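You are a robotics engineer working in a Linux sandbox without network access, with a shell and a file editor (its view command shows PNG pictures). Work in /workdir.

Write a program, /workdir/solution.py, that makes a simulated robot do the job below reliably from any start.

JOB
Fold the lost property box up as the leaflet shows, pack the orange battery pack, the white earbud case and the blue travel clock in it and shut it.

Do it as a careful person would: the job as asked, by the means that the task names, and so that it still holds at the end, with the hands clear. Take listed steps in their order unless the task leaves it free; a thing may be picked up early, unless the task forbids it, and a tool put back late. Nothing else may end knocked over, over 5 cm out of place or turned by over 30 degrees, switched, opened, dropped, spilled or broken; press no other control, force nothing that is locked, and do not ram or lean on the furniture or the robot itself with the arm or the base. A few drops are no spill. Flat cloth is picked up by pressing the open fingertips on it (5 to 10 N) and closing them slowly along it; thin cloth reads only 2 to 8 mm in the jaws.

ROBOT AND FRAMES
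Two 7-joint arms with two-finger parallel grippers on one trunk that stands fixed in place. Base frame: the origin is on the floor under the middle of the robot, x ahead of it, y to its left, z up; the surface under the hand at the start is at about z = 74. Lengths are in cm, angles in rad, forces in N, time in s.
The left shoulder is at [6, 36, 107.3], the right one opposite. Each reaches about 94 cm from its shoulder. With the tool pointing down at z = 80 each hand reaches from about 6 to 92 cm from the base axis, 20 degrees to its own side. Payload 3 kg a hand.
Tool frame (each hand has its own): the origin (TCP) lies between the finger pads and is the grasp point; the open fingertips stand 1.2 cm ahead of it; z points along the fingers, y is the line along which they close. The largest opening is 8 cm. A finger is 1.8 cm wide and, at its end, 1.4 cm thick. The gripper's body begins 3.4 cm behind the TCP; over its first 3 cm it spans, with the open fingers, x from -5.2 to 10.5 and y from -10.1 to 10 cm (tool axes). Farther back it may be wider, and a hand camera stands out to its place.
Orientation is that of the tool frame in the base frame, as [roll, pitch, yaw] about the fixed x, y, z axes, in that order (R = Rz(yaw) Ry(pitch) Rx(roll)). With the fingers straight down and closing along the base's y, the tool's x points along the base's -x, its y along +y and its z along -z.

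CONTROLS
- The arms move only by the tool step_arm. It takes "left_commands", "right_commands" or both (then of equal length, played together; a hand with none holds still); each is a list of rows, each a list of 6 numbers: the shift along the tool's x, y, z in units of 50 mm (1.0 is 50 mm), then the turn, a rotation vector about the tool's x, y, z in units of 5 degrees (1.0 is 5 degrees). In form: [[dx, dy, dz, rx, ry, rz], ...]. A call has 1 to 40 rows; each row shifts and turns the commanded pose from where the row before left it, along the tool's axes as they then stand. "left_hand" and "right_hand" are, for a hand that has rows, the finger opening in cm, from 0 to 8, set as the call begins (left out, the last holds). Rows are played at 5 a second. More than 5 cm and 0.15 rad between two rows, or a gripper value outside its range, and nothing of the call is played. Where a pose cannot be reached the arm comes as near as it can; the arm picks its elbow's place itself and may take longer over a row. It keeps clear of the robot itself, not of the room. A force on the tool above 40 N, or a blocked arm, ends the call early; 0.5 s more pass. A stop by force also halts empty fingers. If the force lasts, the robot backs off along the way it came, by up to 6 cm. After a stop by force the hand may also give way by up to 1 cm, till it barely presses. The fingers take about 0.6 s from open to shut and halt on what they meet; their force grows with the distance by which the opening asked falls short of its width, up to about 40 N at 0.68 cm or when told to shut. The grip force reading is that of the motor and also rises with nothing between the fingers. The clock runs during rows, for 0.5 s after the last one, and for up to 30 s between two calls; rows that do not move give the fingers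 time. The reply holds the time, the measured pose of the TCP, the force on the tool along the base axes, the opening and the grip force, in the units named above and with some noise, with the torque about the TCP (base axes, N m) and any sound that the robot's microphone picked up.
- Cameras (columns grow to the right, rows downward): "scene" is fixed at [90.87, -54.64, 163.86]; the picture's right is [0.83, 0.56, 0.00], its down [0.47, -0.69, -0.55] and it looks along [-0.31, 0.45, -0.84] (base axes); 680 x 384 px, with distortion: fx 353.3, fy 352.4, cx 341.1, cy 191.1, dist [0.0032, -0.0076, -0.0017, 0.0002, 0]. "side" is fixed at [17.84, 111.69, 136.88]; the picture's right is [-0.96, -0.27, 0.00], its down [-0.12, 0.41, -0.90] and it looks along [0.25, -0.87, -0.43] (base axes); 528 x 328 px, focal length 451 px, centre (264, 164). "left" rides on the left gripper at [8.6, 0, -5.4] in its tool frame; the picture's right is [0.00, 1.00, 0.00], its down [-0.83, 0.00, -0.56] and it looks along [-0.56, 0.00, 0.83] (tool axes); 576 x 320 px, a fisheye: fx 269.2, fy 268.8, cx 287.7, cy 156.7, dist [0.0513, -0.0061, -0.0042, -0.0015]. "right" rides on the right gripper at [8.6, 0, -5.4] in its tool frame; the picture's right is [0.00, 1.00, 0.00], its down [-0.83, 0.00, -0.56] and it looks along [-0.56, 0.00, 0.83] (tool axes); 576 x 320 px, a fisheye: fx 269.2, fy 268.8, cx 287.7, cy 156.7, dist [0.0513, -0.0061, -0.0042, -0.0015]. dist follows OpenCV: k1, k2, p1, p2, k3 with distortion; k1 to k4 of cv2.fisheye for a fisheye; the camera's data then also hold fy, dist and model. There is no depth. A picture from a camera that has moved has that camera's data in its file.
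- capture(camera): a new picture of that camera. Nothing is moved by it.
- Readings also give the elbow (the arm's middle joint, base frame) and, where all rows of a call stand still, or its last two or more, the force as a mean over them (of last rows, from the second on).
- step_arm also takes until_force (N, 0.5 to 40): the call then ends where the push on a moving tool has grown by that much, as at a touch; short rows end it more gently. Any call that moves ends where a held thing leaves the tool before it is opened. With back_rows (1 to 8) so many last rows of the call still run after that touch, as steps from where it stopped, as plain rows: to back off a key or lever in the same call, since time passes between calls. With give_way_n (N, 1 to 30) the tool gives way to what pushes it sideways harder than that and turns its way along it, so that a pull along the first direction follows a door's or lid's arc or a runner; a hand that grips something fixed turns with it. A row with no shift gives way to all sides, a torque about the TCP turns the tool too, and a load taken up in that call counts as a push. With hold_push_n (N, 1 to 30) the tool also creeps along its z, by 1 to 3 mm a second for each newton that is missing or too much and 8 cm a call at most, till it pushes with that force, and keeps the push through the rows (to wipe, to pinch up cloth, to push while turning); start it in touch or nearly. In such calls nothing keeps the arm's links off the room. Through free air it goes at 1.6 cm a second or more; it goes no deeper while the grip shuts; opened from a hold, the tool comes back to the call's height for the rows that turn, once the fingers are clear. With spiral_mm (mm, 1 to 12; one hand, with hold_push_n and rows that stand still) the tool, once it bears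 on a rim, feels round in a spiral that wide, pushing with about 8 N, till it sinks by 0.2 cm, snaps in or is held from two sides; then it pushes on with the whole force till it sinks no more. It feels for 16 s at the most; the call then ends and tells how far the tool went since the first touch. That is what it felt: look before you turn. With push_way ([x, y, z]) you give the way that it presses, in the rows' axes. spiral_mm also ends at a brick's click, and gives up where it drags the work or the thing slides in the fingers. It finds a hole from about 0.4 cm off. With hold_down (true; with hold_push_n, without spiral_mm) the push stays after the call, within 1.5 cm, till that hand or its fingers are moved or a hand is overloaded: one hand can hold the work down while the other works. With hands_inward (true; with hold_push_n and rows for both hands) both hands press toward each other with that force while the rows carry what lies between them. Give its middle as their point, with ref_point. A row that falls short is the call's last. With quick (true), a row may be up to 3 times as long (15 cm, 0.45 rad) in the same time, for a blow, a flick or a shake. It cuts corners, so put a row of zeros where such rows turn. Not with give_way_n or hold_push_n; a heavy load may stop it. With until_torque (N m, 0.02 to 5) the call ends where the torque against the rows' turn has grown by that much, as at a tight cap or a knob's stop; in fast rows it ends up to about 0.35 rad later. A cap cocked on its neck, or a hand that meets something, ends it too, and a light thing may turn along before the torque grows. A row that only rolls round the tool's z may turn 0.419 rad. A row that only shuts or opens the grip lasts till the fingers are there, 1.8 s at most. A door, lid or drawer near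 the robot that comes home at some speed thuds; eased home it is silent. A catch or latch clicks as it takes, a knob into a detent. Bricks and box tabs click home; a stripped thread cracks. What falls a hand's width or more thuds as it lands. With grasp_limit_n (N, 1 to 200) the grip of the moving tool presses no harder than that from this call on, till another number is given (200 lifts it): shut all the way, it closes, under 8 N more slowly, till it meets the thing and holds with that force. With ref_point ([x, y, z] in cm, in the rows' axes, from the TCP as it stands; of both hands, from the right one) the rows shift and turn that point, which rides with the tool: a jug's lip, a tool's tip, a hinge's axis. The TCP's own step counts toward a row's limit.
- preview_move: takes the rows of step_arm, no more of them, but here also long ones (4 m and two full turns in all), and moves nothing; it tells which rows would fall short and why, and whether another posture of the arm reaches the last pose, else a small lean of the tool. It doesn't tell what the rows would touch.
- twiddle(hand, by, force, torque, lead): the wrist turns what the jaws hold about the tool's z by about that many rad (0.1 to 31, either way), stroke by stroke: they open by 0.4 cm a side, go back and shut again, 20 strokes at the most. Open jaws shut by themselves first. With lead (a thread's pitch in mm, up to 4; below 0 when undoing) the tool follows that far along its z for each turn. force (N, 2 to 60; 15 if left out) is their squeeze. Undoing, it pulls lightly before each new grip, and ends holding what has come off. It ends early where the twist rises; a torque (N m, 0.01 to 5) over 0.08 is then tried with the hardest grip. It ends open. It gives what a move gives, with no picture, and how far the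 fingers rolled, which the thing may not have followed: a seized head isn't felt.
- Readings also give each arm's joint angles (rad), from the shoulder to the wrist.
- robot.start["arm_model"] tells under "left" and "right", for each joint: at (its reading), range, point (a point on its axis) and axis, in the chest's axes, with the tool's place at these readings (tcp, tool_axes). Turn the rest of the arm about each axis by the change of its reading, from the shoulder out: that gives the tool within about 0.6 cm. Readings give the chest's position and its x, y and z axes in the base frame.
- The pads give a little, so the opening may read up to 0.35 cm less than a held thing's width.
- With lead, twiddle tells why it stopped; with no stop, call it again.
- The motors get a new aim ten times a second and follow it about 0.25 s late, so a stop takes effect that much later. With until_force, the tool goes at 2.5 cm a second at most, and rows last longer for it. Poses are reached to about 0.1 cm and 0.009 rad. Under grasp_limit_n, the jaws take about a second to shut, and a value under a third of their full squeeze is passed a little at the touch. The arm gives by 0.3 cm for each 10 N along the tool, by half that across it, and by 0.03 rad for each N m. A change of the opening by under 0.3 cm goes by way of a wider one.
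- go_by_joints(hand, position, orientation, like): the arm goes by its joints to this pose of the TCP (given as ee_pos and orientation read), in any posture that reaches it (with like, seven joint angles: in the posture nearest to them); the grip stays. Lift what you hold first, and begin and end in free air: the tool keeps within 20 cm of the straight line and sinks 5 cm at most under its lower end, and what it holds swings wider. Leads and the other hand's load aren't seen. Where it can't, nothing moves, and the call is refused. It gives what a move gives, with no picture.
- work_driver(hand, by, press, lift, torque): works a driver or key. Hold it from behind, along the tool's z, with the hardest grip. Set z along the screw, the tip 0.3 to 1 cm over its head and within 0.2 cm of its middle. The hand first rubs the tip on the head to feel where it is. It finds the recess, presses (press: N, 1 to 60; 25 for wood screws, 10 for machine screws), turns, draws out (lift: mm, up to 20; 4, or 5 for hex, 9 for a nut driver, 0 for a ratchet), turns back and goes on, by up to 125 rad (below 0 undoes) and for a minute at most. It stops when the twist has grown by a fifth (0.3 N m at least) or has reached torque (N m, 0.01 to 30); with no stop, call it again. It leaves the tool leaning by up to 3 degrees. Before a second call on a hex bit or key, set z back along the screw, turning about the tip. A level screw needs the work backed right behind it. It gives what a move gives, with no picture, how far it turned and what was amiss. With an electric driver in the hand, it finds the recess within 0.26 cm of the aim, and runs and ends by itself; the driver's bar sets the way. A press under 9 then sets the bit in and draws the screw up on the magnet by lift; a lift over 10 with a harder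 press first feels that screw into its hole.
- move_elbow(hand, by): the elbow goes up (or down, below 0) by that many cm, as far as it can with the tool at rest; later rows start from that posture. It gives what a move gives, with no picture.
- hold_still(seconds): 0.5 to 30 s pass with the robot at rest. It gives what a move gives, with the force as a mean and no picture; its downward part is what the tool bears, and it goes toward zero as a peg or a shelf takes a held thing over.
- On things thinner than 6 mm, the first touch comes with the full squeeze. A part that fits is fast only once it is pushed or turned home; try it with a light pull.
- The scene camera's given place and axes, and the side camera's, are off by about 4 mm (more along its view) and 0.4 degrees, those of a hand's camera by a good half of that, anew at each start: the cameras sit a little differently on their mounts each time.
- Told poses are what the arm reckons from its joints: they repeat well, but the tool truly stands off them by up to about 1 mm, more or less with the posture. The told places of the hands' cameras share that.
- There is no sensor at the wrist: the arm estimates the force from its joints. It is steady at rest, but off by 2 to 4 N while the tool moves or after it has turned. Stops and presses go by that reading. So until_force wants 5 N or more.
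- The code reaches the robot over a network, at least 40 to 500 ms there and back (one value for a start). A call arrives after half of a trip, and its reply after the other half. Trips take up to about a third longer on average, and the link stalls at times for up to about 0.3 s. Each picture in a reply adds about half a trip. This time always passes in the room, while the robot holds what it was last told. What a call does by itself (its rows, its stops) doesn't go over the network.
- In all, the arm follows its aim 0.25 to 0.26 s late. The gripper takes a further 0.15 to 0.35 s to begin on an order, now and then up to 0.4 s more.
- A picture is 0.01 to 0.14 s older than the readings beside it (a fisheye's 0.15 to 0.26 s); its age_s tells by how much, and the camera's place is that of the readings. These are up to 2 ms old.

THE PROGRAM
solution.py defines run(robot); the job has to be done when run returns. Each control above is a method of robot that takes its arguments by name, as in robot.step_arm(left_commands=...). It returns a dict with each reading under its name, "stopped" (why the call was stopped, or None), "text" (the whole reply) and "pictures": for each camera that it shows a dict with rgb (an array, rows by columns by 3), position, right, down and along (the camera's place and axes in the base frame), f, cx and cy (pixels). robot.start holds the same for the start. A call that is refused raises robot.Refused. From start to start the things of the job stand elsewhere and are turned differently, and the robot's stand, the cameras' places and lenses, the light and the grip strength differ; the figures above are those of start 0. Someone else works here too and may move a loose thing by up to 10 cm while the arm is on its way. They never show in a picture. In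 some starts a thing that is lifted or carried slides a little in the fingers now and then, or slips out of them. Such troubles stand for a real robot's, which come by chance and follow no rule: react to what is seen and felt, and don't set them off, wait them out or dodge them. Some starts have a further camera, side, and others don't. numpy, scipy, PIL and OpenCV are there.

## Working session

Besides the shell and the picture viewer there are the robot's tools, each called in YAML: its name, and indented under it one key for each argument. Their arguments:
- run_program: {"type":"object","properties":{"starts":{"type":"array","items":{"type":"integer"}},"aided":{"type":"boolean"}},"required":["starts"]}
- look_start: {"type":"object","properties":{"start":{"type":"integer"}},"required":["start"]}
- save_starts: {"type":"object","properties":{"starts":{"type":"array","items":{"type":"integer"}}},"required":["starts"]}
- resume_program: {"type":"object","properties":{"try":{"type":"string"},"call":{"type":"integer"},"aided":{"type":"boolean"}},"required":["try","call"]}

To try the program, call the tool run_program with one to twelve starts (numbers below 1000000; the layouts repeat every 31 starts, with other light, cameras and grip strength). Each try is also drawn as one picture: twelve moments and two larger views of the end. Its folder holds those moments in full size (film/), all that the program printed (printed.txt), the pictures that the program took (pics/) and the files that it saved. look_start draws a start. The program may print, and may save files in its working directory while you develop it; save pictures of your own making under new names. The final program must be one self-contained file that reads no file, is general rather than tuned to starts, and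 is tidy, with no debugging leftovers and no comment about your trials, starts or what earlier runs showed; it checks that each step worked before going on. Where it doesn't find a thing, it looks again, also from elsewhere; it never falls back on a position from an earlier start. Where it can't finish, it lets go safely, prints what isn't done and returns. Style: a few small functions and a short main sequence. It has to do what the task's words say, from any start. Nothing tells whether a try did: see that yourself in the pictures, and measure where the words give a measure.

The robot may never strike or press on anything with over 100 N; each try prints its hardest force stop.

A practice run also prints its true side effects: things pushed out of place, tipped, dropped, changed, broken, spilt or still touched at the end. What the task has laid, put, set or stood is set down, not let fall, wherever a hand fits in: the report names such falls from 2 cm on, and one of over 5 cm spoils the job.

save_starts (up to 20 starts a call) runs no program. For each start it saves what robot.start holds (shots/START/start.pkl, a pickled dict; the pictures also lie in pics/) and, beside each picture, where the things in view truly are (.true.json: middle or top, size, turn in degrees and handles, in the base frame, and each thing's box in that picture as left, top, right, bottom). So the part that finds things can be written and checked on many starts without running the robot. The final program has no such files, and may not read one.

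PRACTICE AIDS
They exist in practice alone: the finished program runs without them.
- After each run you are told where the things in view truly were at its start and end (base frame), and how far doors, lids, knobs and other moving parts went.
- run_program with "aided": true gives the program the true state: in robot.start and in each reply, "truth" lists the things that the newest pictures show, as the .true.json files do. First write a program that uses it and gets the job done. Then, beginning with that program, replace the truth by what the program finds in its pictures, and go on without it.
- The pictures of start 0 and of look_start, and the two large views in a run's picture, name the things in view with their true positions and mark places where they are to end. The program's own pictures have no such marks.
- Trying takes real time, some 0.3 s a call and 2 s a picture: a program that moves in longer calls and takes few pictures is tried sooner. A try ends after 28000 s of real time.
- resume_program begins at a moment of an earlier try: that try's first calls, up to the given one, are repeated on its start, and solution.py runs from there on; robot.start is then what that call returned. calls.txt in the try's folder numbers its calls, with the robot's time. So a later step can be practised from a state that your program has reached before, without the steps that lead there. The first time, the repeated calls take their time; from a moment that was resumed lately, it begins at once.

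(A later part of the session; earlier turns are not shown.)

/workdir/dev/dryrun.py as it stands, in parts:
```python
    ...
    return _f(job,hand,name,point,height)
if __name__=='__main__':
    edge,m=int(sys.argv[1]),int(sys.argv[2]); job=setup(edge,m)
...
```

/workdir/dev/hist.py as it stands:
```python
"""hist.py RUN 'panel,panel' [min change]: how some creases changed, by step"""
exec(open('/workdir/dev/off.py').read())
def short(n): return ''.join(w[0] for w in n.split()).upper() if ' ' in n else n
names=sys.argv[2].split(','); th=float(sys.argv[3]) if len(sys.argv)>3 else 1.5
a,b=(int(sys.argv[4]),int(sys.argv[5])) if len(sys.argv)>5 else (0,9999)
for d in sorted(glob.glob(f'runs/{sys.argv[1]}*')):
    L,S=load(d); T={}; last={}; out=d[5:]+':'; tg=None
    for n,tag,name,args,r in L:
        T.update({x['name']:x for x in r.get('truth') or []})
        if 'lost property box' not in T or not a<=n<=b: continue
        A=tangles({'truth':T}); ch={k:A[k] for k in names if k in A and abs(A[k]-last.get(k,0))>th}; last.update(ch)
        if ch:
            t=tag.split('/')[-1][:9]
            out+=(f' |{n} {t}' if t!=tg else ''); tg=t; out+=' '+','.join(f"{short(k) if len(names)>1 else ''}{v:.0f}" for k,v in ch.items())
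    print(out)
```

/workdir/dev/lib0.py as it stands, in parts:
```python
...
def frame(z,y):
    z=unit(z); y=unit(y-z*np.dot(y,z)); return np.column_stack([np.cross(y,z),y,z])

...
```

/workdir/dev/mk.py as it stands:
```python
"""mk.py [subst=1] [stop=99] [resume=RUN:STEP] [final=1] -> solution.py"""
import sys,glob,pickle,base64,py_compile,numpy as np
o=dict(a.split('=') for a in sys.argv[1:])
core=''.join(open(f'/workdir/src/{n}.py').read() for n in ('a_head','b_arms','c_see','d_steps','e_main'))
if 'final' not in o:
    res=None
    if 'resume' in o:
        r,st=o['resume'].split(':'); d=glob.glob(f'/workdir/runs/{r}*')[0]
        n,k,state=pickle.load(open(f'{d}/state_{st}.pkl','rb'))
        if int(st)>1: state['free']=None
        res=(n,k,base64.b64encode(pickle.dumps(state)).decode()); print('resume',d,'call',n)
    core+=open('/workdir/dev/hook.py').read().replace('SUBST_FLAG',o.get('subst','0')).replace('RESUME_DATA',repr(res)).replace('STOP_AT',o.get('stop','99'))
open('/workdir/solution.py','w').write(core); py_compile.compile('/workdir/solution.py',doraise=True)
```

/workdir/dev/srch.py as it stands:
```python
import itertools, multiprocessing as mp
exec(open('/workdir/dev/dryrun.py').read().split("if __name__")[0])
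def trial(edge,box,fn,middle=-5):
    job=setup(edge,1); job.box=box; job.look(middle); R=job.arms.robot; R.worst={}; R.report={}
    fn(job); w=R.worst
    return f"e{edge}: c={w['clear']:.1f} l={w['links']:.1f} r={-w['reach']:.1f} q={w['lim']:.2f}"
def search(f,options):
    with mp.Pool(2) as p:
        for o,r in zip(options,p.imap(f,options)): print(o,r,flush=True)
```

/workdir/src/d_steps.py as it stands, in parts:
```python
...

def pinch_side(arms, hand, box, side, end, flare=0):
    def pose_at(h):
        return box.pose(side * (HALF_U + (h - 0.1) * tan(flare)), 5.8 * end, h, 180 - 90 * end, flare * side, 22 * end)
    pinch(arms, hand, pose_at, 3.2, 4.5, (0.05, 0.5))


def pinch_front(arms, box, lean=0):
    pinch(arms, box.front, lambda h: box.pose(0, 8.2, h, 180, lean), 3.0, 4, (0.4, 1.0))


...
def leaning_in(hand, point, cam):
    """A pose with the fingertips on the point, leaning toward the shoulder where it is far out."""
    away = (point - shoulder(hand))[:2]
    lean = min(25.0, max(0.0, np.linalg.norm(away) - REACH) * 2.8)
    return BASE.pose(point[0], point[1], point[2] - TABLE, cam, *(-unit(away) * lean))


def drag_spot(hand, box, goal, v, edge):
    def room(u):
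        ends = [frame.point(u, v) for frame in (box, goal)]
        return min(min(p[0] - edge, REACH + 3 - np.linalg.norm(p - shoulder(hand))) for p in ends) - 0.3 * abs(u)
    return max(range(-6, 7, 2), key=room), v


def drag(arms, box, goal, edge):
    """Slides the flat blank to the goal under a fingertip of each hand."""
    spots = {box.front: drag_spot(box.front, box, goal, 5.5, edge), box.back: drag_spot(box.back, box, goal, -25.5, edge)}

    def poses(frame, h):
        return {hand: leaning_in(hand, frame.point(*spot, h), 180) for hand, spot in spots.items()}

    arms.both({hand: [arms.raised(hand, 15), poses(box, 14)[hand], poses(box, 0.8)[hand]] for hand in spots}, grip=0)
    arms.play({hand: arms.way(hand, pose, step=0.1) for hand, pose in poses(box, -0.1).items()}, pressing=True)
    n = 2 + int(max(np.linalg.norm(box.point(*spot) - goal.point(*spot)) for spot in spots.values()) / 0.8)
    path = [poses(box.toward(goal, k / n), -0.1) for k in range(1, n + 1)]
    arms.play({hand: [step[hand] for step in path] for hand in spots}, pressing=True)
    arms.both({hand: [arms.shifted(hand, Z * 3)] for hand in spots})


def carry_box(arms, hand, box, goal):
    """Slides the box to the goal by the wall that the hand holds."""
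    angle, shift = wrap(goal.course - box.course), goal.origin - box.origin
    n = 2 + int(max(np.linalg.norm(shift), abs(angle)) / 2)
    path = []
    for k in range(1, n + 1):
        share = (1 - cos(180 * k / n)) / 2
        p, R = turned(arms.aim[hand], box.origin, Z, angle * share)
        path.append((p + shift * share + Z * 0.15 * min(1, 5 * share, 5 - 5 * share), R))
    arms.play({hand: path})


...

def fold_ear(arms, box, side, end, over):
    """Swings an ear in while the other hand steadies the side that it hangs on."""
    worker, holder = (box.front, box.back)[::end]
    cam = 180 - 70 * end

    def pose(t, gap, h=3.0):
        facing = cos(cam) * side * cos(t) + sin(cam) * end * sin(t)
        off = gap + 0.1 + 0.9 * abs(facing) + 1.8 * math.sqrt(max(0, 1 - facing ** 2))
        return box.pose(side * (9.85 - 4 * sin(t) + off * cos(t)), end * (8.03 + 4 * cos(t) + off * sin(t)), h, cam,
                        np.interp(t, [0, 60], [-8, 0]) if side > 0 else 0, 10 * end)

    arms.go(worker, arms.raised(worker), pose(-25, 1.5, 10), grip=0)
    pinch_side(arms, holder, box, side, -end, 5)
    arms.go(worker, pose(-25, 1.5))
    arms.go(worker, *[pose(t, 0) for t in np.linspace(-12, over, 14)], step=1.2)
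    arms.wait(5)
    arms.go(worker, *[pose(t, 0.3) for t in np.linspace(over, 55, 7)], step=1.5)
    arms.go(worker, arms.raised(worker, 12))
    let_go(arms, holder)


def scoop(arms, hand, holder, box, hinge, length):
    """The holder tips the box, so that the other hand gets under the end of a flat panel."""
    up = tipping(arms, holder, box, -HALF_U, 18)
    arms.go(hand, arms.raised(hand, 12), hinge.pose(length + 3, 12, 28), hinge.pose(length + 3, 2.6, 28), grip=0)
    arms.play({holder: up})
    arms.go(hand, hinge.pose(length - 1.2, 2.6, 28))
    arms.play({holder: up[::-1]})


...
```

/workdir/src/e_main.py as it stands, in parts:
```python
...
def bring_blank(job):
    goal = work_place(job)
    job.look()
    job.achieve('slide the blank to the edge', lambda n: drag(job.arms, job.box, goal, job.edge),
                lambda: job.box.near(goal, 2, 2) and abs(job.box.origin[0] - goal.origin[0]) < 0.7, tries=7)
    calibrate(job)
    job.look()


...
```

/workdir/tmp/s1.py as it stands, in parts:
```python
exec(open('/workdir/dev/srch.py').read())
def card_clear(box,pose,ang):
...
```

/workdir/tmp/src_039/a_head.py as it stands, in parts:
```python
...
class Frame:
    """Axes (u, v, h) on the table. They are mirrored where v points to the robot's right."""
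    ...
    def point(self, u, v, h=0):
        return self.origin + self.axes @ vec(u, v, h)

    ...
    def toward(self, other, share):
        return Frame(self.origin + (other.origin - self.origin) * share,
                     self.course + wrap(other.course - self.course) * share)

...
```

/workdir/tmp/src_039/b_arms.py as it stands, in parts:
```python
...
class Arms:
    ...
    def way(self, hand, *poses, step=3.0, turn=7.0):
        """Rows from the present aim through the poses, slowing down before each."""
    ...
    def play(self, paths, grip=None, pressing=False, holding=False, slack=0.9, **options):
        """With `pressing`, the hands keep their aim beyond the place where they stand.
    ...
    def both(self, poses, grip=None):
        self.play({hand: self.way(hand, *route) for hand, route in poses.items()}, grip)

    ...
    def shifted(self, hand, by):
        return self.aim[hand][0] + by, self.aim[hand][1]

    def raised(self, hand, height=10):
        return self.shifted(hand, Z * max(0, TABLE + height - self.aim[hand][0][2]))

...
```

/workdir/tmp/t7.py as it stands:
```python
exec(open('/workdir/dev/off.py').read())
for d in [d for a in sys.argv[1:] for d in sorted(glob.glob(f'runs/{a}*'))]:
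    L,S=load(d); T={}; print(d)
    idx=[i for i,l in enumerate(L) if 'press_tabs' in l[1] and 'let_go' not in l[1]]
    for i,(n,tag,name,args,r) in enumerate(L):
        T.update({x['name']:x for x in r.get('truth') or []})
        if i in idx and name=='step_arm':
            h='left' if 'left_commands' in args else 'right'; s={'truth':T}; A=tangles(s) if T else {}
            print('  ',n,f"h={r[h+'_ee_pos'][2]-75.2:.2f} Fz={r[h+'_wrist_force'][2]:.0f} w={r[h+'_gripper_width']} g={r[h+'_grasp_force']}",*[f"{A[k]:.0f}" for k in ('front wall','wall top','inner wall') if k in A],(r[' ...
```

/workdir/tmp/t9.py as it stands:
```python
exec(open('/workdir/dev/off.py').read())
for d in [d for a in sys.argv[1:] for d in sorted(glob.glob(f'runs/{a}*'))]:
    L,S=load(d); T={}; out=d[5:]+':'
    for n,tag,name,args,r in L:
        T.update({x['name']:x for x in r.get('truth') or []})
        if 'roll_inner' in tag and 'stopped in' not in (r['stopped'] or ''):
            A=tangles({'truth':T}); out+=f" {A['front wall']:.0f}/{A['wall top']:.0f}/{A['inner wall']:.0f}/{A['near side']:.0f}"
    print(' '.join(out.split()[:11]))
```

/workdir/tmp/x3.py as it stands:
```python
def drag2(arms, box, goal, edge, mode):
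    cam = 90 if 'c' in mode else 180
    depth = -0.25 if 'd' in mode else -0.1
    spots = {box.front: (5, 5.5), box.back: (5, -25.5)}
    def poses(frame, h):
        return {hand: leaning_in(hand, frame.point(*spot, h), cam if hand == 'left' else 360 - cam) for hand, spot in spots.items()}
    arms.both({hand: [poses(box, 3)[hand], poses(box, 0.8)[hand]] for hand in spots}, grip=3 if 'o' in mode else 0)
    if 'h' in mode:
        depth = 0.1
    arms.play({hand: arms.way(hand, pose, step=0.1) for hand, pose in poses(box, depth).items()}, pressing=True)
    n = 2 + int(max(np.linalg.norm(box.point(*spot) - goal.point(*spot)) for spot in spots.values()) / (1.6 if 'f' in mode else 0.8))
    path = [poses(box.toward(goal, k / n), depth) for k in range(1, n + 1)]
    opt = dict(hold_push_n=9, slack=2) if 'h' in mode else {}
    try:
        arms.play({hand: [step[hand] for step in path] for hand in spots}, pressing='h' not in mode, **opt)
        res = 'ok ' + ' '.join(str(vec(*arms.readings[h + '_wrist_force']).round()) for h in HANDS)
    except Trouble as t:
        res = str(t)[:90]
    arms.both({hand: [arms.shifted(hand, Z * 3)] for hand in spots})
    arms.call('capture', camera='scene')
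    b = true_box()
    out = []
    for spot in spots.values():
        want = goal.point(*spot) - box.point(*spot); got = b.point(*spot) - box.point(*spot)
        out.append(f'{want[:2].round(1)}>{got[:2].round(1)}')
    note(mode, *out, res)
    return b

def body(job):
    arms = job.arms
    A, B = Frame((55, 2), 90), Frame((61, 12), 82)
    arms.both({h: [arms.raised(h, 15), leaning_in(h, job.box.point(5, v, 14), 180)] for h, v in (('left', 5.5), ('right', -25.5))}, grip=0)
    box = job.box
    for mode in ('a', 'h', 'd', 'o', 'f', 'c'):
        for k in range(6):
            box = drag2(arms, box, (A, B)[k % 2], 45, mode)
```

```bash
cd /workdir && python3 - <<'E'
s=open('tmp/x3.py').read()
s=s.replace("depth = -0.25 if 'd' in mode else -0.1","depth = 0.03 if 'd' in mode else -0.1")
s=s.replace("hold_push_n=9","hold_push_n=int(mode[1]) if 'h' in mode else 0")
s=s.replace("(1.6 if 'f' in mode else 0.8)","(0.35 if 's' in mode else 0.8)")
s=s.replace("('a', 'h', 'd', 'o', 'f', 'c')","('h3', 'h5', 'd', 'ds', 's')").replace('range(6)','range(8)')
s=s.replace("res = str(t)[:90]","res = str(t)[:30]")
s+="\nprint = note\n"
open('tmp/x3.py','w').write(s)
E
python3 dev/x.py tmp/x3.py
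```

```text
(no output)
```

resume_program:
  try: "045_start73"
  call: 32
  aided: true

```text
start 73: the program ran to its end; ended at 486 s after 202 calls; force stops 0; side effects: none; picture: runs/047_start73/film.png
truly, at the start (base frame, cm): lost property box middle [61.5, 15.2, 74.1], turned 171.0 degrees; orange battery pack middle [52.9, -29.4, 75.0], turned 49.0 degrees; lost property box inside top [61.5, 15.1, 74.2], turned 171.0 degrees; white earbud case middle [73.0, -27.3, 75.1], turned 166.0 degrees; blue travel clock middle [66.1, 40.4, 74.9], turned 88.0 degrees; lost property box right front ear middle [51.2, 28.1, 74.1], turned to -0.0 degrees (shut 90.0, open 0.0); lost property box right side middle [49.5, 17.1, 74.1], turned to 0.0 degrees (shut 90.0, open 0.0); lost property box front wall middle [63.3, 26.1, 74.1], turned to -0.0 degrees (shut 90.0, open 0.0); lost property box wall top middle [63.7, 28.9, 74.1], turned to -0.0 degrees (shut 90.0, open 0.0); lost property box inner wall middle [64.1, 31.7, 74.1], turned to -0.0 degrees (shut 90.0, open 0.0); lost property box lid flap middle [56.5, -16.5, 74.1], turned to 0.0 degrees (shut 90.0, open 0.0); lost property box right back ear middle [47.8, 6.2, 74.1], turned to 0.0 degrees (shut 90.0, open 0.0); lost property box back wall middle [59.8, 4.3, 74.1], turned to -0.0 degrees (shut 90.0, open 0.0); lost property box lid middle [58.1, -6.3, 74.1], turned to 0.0 degrees (shut 90.0, open 0.0); lost property box left front ear middle [75.3, 24.3, 74.1], turned to -0.0 degrees (shut 90.0, open 0.0); lost property box right lid wing middle [46.8, -4.9, 74.1], turned to 0.0 degrees (shut 90.0, open 0.0)
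truly, at the end (base frame, cm): lost property box middle [60.6, 11.2, 74.1], turned 174.0 degrees; orange battery pack middle [53.3, -42.4, 75.0], turned 4.0 degrees; lost property box inside top [60.6, 11.1, 74.2], turned 174.0 degrees; white earbud case middle [73.0, -27.3, 75.1], turned 166.0 degrees; blue travel clock middle [66.1, 40.4, 74.9], turned 88.0 degrees; lost property box lid middle [58.2, -10.5, 74.1], turned to 0.0 degrees (shut 90.0, open 0.0); lost property box left lid wing middle [69.4, -12.1, 74.1], turned to 0.5 degrees (shut 90.0, open 0.0); lost property box front wall middle [61.8, 22.2, 74.1], turned to 0.0 degrees (shut 90.0, open 0.0); lost property box left front ear middle [74.0, 20.9, 74.1], turned to 0.0 degrees (shut 90.0, open 0.0); lost property box lid flap middle [57.0, -20.7, 74.1], turned to 0.2 degrees (shut 90.0, open 0.0); lost property box left side middle [72.7, 9.8, 74.1], turned to 0.2 degrees (shut 90.0, open 0.0); lost property box wall top middle [62.2, 25.0, 74.1], turned to 0.1 degrees (shut 90.0, open 0.0); lost property box inner wall middle [62.5, 27.8, 74.1], turned to 0.0 degrees (shut 90.0, open 0.0); lost property box back wall middle [59.4, 0.2, 74.1], turned to -0.0 degrees (shut 90.0, open 0.0); lost property box left back ear middle [71.5, -1.1, 74.1], turned to 0.3 degrees (shut 90.0, open 0.0); lost property box right lid wing middle [46.9, -9.6, 74.1], turned to 0.5 degrees (shut 90.0, open 0.0)
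truly, parts that move: lost property box right front ear turns from 90 (shut) to 0 (open) degrees: -0 at the start, -0 to 0.1 on the way, 0.1 at the end; lost property box right side turns from 90 (shut) to 0 (open) degrees: 0 at the start, 0 to 0.3 on the way, 0.3 at the end; lost property box front wall turns from 90 (shut) to 0 (open) degrees: -0 at the start, -0 to -0 on the way, 0 at the end; lost property box wall top turns from 90 (shut) to 0 (open) degrees: -0 at the start, -0 to 0.1 on the way, 0.1 at the end; lost property box inner wall turns from 90 (shut) to 0 (open) degrees: -0 at the start, -0 to 0.1 on the way, 0 at the end; lost property box lid flap turns from 90 (shut) to 0 (open) degrees: 0 at the start, 0 to 0.2 on the way, 0.2 at the end; lost property box right back ear turns from 90 (shut) to 0 (open) degrees: 0 at the start, 0 to 0 on the way, 0 at the end; lost property box back wall turns from 90 (shut) to 0 (open) degrees: -0 at the start, -0.1 to -0 on the way, -0 at the end
```

```bash
cd /workdir && grep -v '!!' runs/047_start73/detail.txt | cut -c1-125 | sed 's/: the force.*//'
```

```text
h3 [ -7.3 -12.4]>[-4.2 -9.6] [ -2.4 -12.7]>[-2.1 -9.9] ok [0. 3. 4.] [-1.  1.  4.]
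h3 [3.7 6.5]>[1.8 3.2] [2.  6.7]>[1.2 3.3] ok [-2. -0.  3.] [ 0. -1.  3.]
h3 [-4.8 -5.9]>[-2.2 -4.3] [-1.6 -6.1]>[-1.1 -4.4] ok [-1.  2.  2.] [-0.  3.  5.]
h3 [4.  7.6]>[2.6 5.6] [1.9 7.8]>[2.  5.6] ok [-0.  1.  2.] [-2.  0.  2.]
h3 [-5.3 -7.2]>[-2.6 -5.1] [-2.6 -7.4]>[-1.5 -5.2] ok [2. 3. 4.] [-1.  1.  2.]
h3 [4.  7.1]>[2.2 5.1] [1.3 7.4]>[1.7 5.1] ok [-1. -0.  0.] [-1. -2.  3.]
h3 [-4.9 -7.2]>[-2.7 -5.8] [-2.7 -7.3]>[-2.7 -5.8] ok [-1.  2.  3.] [-1.  3.  2.]
h3 [4.5 7.8]>[2.8 4.8] [2.4 8. ]>[2.8 4.8] ok [-0. -0.  4.] [-2. -1.  4.]
h5 [-5.  -6.2]>[-3.7 -5.4] [-2.8 -6.3]>[-2.6 -5.5] ok [0. 1. 6.] [1. 5. 5.]
h5 [5.4 8.4]>[3.5 5.9] [2.2 8.7]>[2.4 6. ] ok [-0.  0.  4.] [-0. -2.  5.]
h5 [-4.8 -6.7]>[-2.7 -5.1] [-2.6 -6.8]>[-1.6 -5.2] ok [1. 3. 6.] [1. 4. 6.]
h5 [4.6 7.6]>[2.9 5.3] [1.4 7.9]>[1.8 5.4] ok [-3. -1.  5.] [-2. -1.  6.]
h5 [-5.  -6.9]>[-3.2 -5.7] [-2.8 -7. ]>[-2.1 -5.8] ok [2. 4. 7.] [1. 4. 5.]
h5 [4.9 8. ]>[3.3 6.2] [1.7 8.3]>[2.2 6.3] ok [-2.  0.  5.] [-1. -2.  6.]
h5 [-5.1 -7.4]>[-3.1 -6.1] [-2.9 -7.5]>[-2.6 -6.1] ok [1. 2. 5.] [1. 4. 6.]
h5 [4.7 7.9]>[3.2 5.9] [2.  8.2]>[2.1 6. ] ok [-2. -1.  5.] [-0. -4.  6.]
d [-5.2 -7.2]>[-3.3 -5.9] [-2.5 -7.4]>[-1.7 -6. ] ok [0. 3. 6.] [0. 4. 6.]
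d [4.8 7.9]>[2.7 6.9] [1.6 8.2]>[1.6 7. ] ok [-2.  1.  5.] [-2. -4.  8.]
d [-4.6 -8.2]>[-1.7 -6.8] [-2.4 -8.3]>[-2.3 -6.8] ok [0. 3. 2.] [0. 3. 7.]
d [3.9 7.8]>[2.8 6.1] [2.2 8. ]>[2.8 6.1] ok [-2. -1.  5.] [-2. -2.  7.]
d [-5.7 -7.5]>[-3.  -6.1] [-3.  -7.7]>[-2.4 -6.1] ok [-0.  3.  5.] [0. 4. 5.]
d [4.  7.8]>[2.4 5.4] [1.9 8. ]>[1.8 5.4] ok [-2.  0.  6.] [-1. -4.  7.]
d [-5.1 -6.8]>[-2.3 -5.1] [-2.4 -7. ]>[-1.7 -5.1] ok [1. 2. 2.] [1. 3. 6.]
d [3.9 7.5]>[2.3 6. ] [1.8 7.7]>[2.3 6. ] ok [-1.  0.  4.] [-2. -4.  9.]
ds [-5.1 -7.7]>[-3.1 -7.1] [-2.9 -7.8]>[-2.6 -7.1] ok [1. 2. 5.] [1. 4. 7.]
ds [4.7 8.6]>[3.4 7.5] [2.  8.9]>[2.3 7.6] ok [-1. -1.  2.] [-2. -3.  6.]
ds [-5.4 -8.1]>[-3.6 -7.3] [-2.7 -8.3]>[-2.5 -7.4] ok [0. 3. 7.] [0. 5. 8.]
ds [4.9 8.4]>[4.2 7.8] [2.2 8.7]>[2.5 7.9] ok [-1.  0.  2.] [-2. -5.  8.]
ds [-5.9 -8.6]>[-3.4 -8.1] [-2.7 -8.8]>[-2.8 -8.2] ok [1. 1. 2.] [-0.  5.  6.]
ds [4.2 8.7]>[3.8 8. ] [2.5 8.9]>[2.7 8.1] ok [-2. -0.  7.] [-0. -6.  8.]
ds [-6.3 -8.5]>[-3.8 -7.3] [-2.6 -8.8]>[-2.1 -7.5] ok [0. 4. 6.] [0. 3. 6.]
ds [4.1 8. ]>[3.4 7.5] [2.  8.2]>[2.3 7.6] ok [-3. -1.  7.] [-1. -4.  9.]
s [-5.9 -8.7]>[-3.7 -7.8] [-2.7 -8.9]>[-2.6 -7.9] ok [1. 2. 8.] [0. 4. 6.]
s [4.4 8.3]>[3.7 7.7] [2.3 8.5]>[2.6 7.8] ok [-3. -1.  5.] [-2. -4. 10.]
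s [-5.9 -8.6]>[-3.4 -7.7] [-2.7 -8.8]>[-2.8 -7.8] ok [-0.  4.  9.] [1. 4. 7.]
s [4.2 8.3]>[3.6 7.5] [2.5 8.5]>[2.5 7.6] ok [-2. -1.  6.] [-2. -4. 10.]
s [-6.1 -8.4]>[-3.5 -7.3] [-2.4 -8.7]>[-1.8 -7.5] ok [ 1.  4. 10.] [-0.  4.  8.]
s [4.  8.1]>[3.6 7.5] [1.9 8.3]>[1.9 7.7] ok [-3. -2.  9.] [-2. -5. 10.]
s [-6.2 -8.6]>[-4.2 -8. ] [-2.5 -8.9]>[-2.5 -8.2] ok [1. 3. 8.] [0. 4. 8.]
s [4.6 8.6]>[4.1 8. ] [2.5 8.8]>[3.  8.1] ok [-1. -2.  8.] [-2. -4. 10.]
```

```bash
cd /workdir && python3 - <<'E'
s=open('src/d_steps.py').read()
old=s[s.index('def drag(arms'):s.index('def carry_box')]
new='''def drag(arms, box, goal, edge):
    """Slides the flat blank under a fingertip of each hand, aiming past the goal since they slip."""
    lanes = {box.front: 5.5, box.back: -25.5}
    length = max(np.linalg.norm(box.point(0, v) - goal.point(0, v)) for v in lanes.values())
    goal = box.toward(goal, 1 + 2 / max(length, 4))
    spots = {hand: drag_spot(hand, box, goal, v, edge) for hand, v in lanes.items()}

    def poses(frame, h):
        return {hand: leaning_in(hand, frame.point(*spot, h), 180) for hand, spot in spots.items()}

    arms.both({hand: [arms.raised(hand, 15), poses(box, 14)[hand], poses(box, 0.8)[hand]] for hand in spots}, grip=0)
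    arms.play({hand: arms.way(hand, pose, step=0.1) for hand, pose in poses(box, -0.05).items()}, pressing=True)
    path = [poses(box.toward(goal, share), -0.05) for share in np.linspace(0, 1, 7 + int(length / 0.3))]
    arms.play({hand: [step[hand] for step in path] for hand in spots}, pressing=True)
    arms.both({hand: [arms.shifted(hand, Z * 3)] for hand in spots})


'''
open('src/d_steps.py','w').write(s.replace(old,new))
s=open('src/e_main.py').read()
open('src/e_main.py','w').write(s.replace('< 0.7, tries=7)','< 0.7, tries=8)'))
E
cat > tmp/s4.py <<'E'
exec(open('/workdir/dev/srch.py').read())
import inspect
SRC=open('/workdir/src/d_steps.py').read()
def f(o):
    hl,wl,cam=o
    a=SRC[SRC.index('def pinch_side'):SRC.index('def pinch_front')].replace('22 * end',f'{hl} * end')
    b=SRC[SRC.index('def fold_ear'):SRC.index('def scoop')].replace('10 * end',f'{wl} * end').replace('70 * end',f'{cam} * end')
    exec(a+b,globals())
    out=[]
    for edge,c in ((35,83),(40,84),(40,90),(55,83),(55,92)):
        box=Frame((edge+10.7,-(1+(edge-35)/4)),c)
        out.append(trial(edge,box,lambda j: fold_ear(j.arms,j.box,-1,-1,163)))
    return ' | '.join(out)
if __name__=='__main__': search(f,[(22,10,70),(26,10,70),(22,14,70),(26,13,70),(22,10,80),(22,10,60)])
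E
python3 tmp/s4.py
```

```text
(22, 10, 70) e35: c=2.7 l=-1.3 r=0.0 q=0.13 | e40: c=2.7 l=-3.1 r=0.0 q=0.21 | e40: c=2.7 l=-4.2 r=0.0 q=0.21 | e55: c=2.7 l=4.7 r=0.0 q=0.54 | e55: c=2.7 l=5.8 r=0.0 q=0.58
(26, 10, 70) e35: c=3.2 l=0.5 r=0.0 q=0.13 | e40: c=3.2 l=0.4 r=0.0 q=0.21 | e40: c=3.2 l=-0.1 r=0.0 q=0.21 | e55: c=3.2 l=4.9 r=0.0 q=0.54 | e55: c=3.2 l=5.7 r=0.0 q=0.58
(22, 14, 70) e35: c=3.1 l=-3.5 r=0.0 q=0.13 | e40: c=3.1 l=-4.6 r=0.0 q=0.22 | e40: c=3.1 l=-4.3 r=0.0 q=0.22 | e55: c=3.1 l=4.7 r=0.0 q=0.53 | e55: c=3.1 l=6.3 r=0.0 q=0.57
(26, 13, 70) e35: c=3.5 l=-1.0 r=0.0 q=0.13 | e40: c=3.5 l=-1.3 r=0.0 q=0.21 | e40: c=3.5 l=-1.2 r=0.0 q=0.22 | e55: c=3.5 l=4.9 r=0.0 q=0.53 | e55: c=3.5 l=6.0 r=0.0 q=0.57
(22, 10, 80) e35: c=2.7 l=-1.3 r=0.0 q=0.13 | e40: c=2.7 l=-3.2 r=0.0 q=0.21 | e40: c=2.7 l=-4.2 r=0.0 q=0.21 | e55: c=2.7 l=4.9 r=0.0 q=0.54 | e55: c=2.7 l=5.9 r=0.0 q=0.57
(22, 10, 60) e35: c=1.1 l=-1.2 r=0.0 q=0.13 | e40: c=1.1 l=-3.1 r=0.0 q=0.21 | e40: c=1.1 l=-4.1 r=0.0 q=0.21 | e55: c=1.1 l=4.6 r=0.0 q=0.54 | e55: c=1.1 l=5.7 r=0.0 q=0.58
```

```bash
cd /workdir && python3 dev/hist.py 045 'near wing,far wing' 2.5 | cut -c1-420; python3 tmp/t9.py 045 | cut -c1-250; python3 tmp/t7.py 045 | cut -c1-200 | head -40
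```

```text
045_start72: |126 start_far FW5 |129 ease_up FW1 |344 crease NW85 NW156 NW92 |363 start_far FW40 FW-0 |366 ease_up FW8 |381 crease FW80 FW161 FW94
045_start73: |117 start_far FW5 FW3 |329 crease NW83 NW158 NW93 |347 hold_down FW-0 |348 start_far FW40 FW-0 |351 ease_up FW8 |366 crease FW82 FW161 FW95
045_start75: |141 start_far FW5 |144 ease_up FW1 |361 crease NW84 NW158 NW92 |379 start_far FW42 FW-0 |382 ease_up FW8 |397 crease FW84 FW160 FW94
045_start76: |89 start_far FW5 |92 ease_up FW1 |307 crease NW83 NW159 NW93 |326 start_far FW41 FW-0 |329 ease_up FW8 |344 crease FW84 FW160 FW94
045_start77: |92 start_far FW5 |95 ease_up FW1 |304 crease NW85 NW157 NW92 |323 start_far FW41 FW-0 |326 ease_up FW8 |341 crease FW81 FW159 FW93
045_start95: |164 start_far FW5 |167 ease_up FW1 |382 crease NW82 NW158 NW92 |401 start_far FW41 FW-0 |404 ease_up FW8 |419 crease FW85 FW161 FW95
045_start72: 47/1/1/85 58/1/1/85 79/2/2/83 90/10/9/83 91/30/13/83 91/43/12/83 90/59/14/85 90/78/12/88 90/92/11/89 88/99/19/90
045_start73: 47/1/1/85 57/1/1/85 79/2/2/82 90/11/10/82 91/29/13/82 91/42/13/83 90/61/14/86 90/77/12/88 90/92/11/90 90/101/15/90
045_start75: 45/1/1/85 56/1/1/85 78/2/2/81 90/10/8/81 91/30/13/81 91/43/13/83 90/60/14/85 90/78/13/88 90/93/12/90 88/93/27/90
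045_start76: 46/1/1/85 56/1/1/85 79/2/2/82 90/10/9/82 91/30/13/82 91/42/13/83 91/60/14/85 90/79/12/88 88/95/11/90 88/99/20/90
045_start77: 47/1/1/85 57/1/1/85 79/2/2/83 90/11/9/83 91/28/14/83 91/43/12/83 90/58/18/85 90/74/17/87 88/90/16/89 88/98/21/90
045_start95: 46/1/1/85 56/1/1/85 78/2/2/82 90/10/8/82 91/30/13/82 91/44/13/83 90/62/14/86 90/80/12/88 89/96/11/90 89/100/18/90
runs/045_start72
   273 h=1.93 Fz=0 w=0.63 g=12.5 90 75 105 
   274 h=1.15 Fz=16 w=0.67 g=12.3 90 89 92 
   275 h=1.13 Fz=1 w=0.63 g=12.0 90 89 92 
runs/045_start73
   260 h=1.94 Fz=2 w=0.65 g=13.3 90 76 104 
   261 h=1.30 Fz=16 w=0.65 g=14.1 90 89 92 
   262 h=1.30 Fz=0 w=0.65 g=14.3 90 89 92 
runs/045_start75
   286 h=1.94 Fz=-1 w=0.6 g=40.5 90 74 106 
   287 h=1.94 Fz=32 w=0.6 g=40.4 90 75 106 
   289 h=1.91 Fz=0 w=0.62 g=39.9 90 80 100 
   290 h=1.92 Fz=-0 w=0.62 g=40.4 90 80 100 
   291 h=1.92 Fz=-1 w=0.62 g=40.9 90 80 100 
   292 h=1.86 Fz=34 w=0.62 g=40.1 90 82 98 
   294 h=1.81 Fz=1 w=0.62 g=40.5 90 88 93 
runs/045_start76
   236 h=1.92 Fz=1 w=0.61 g=27.4 90 73 107 
   237 h=1.70 Fz=31 w=0.63 g=28.2 90 89 91 
   238 h=1.69 Fz=4 w=0.63 g=27.8 90 90 91 
runs/045_start77
   235 h=1.92 Fz=4 w=0.63 g=18.9 90 74 107 
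   236 h=1.42 Fz=22 w=0.63 g=19.4 90 88 93 
   237 h=1.40 Fz=4 w=0.63 g=19.8 90 88 93 
runs/045_start95
   307 h=1.85 Fz=1 w=0.6 g=34.9 90 73 108 
   308 h=1.64 Fz=28 w=0.6 g=34.8 90 73 107 
   310 h=1.66 Fz=3 w=0.6 g=34.9 90 76 105 
   311 h=1.66 Fz=2 w=0.6 g=34.8 90 76 105 
   312 h=1.66 Fz=2 w=0.6 g=35.0 90 76 105 
   313 h=1.61 Fz=33 w=0.62 g=35.4 90 77 104 
   315 h=0.78 Fz=3 w=0.65 g=4.5 90 93 88 
```

```bash
cd /workdir && sed -i 's/flare \* side, 22 \* end)/flare * side, 26 * end)/' src/d_steps.py && for e in 35 40 45 55; do python3 dev/dryrun.py $e 1 bring_blank fold_ears fold_front > tmp/dry_$e.txt & if [ $e = 40 ]; then wait; fi; done; wait; cat tmp/dry_{35,40,45,55}.txt | cut -c1-170
```

```text
== edge 35 1
  fold the near back ear in links=-0.15 (0, (2, 2))/13 @fold_ears:1289/fold_ear:788
  fold the near front ear in links=1.49 (16, (2, 2))/17 @fold_ears:1289/fold_ear:786
== edge 40 1
  fold the near back ear in links=1.07 (0, (2, 2))/13 @fold_ears:1289/fold_ear:788
== edge 45 1
  fold the near back ear in links=0.86 (18, (2, 2))/19 @fold_ears:1289/fold_ear:786
== edge 55 1
```

```bash
cd /workdir && python3 dev/mk.py
```

```text
(no output)
```

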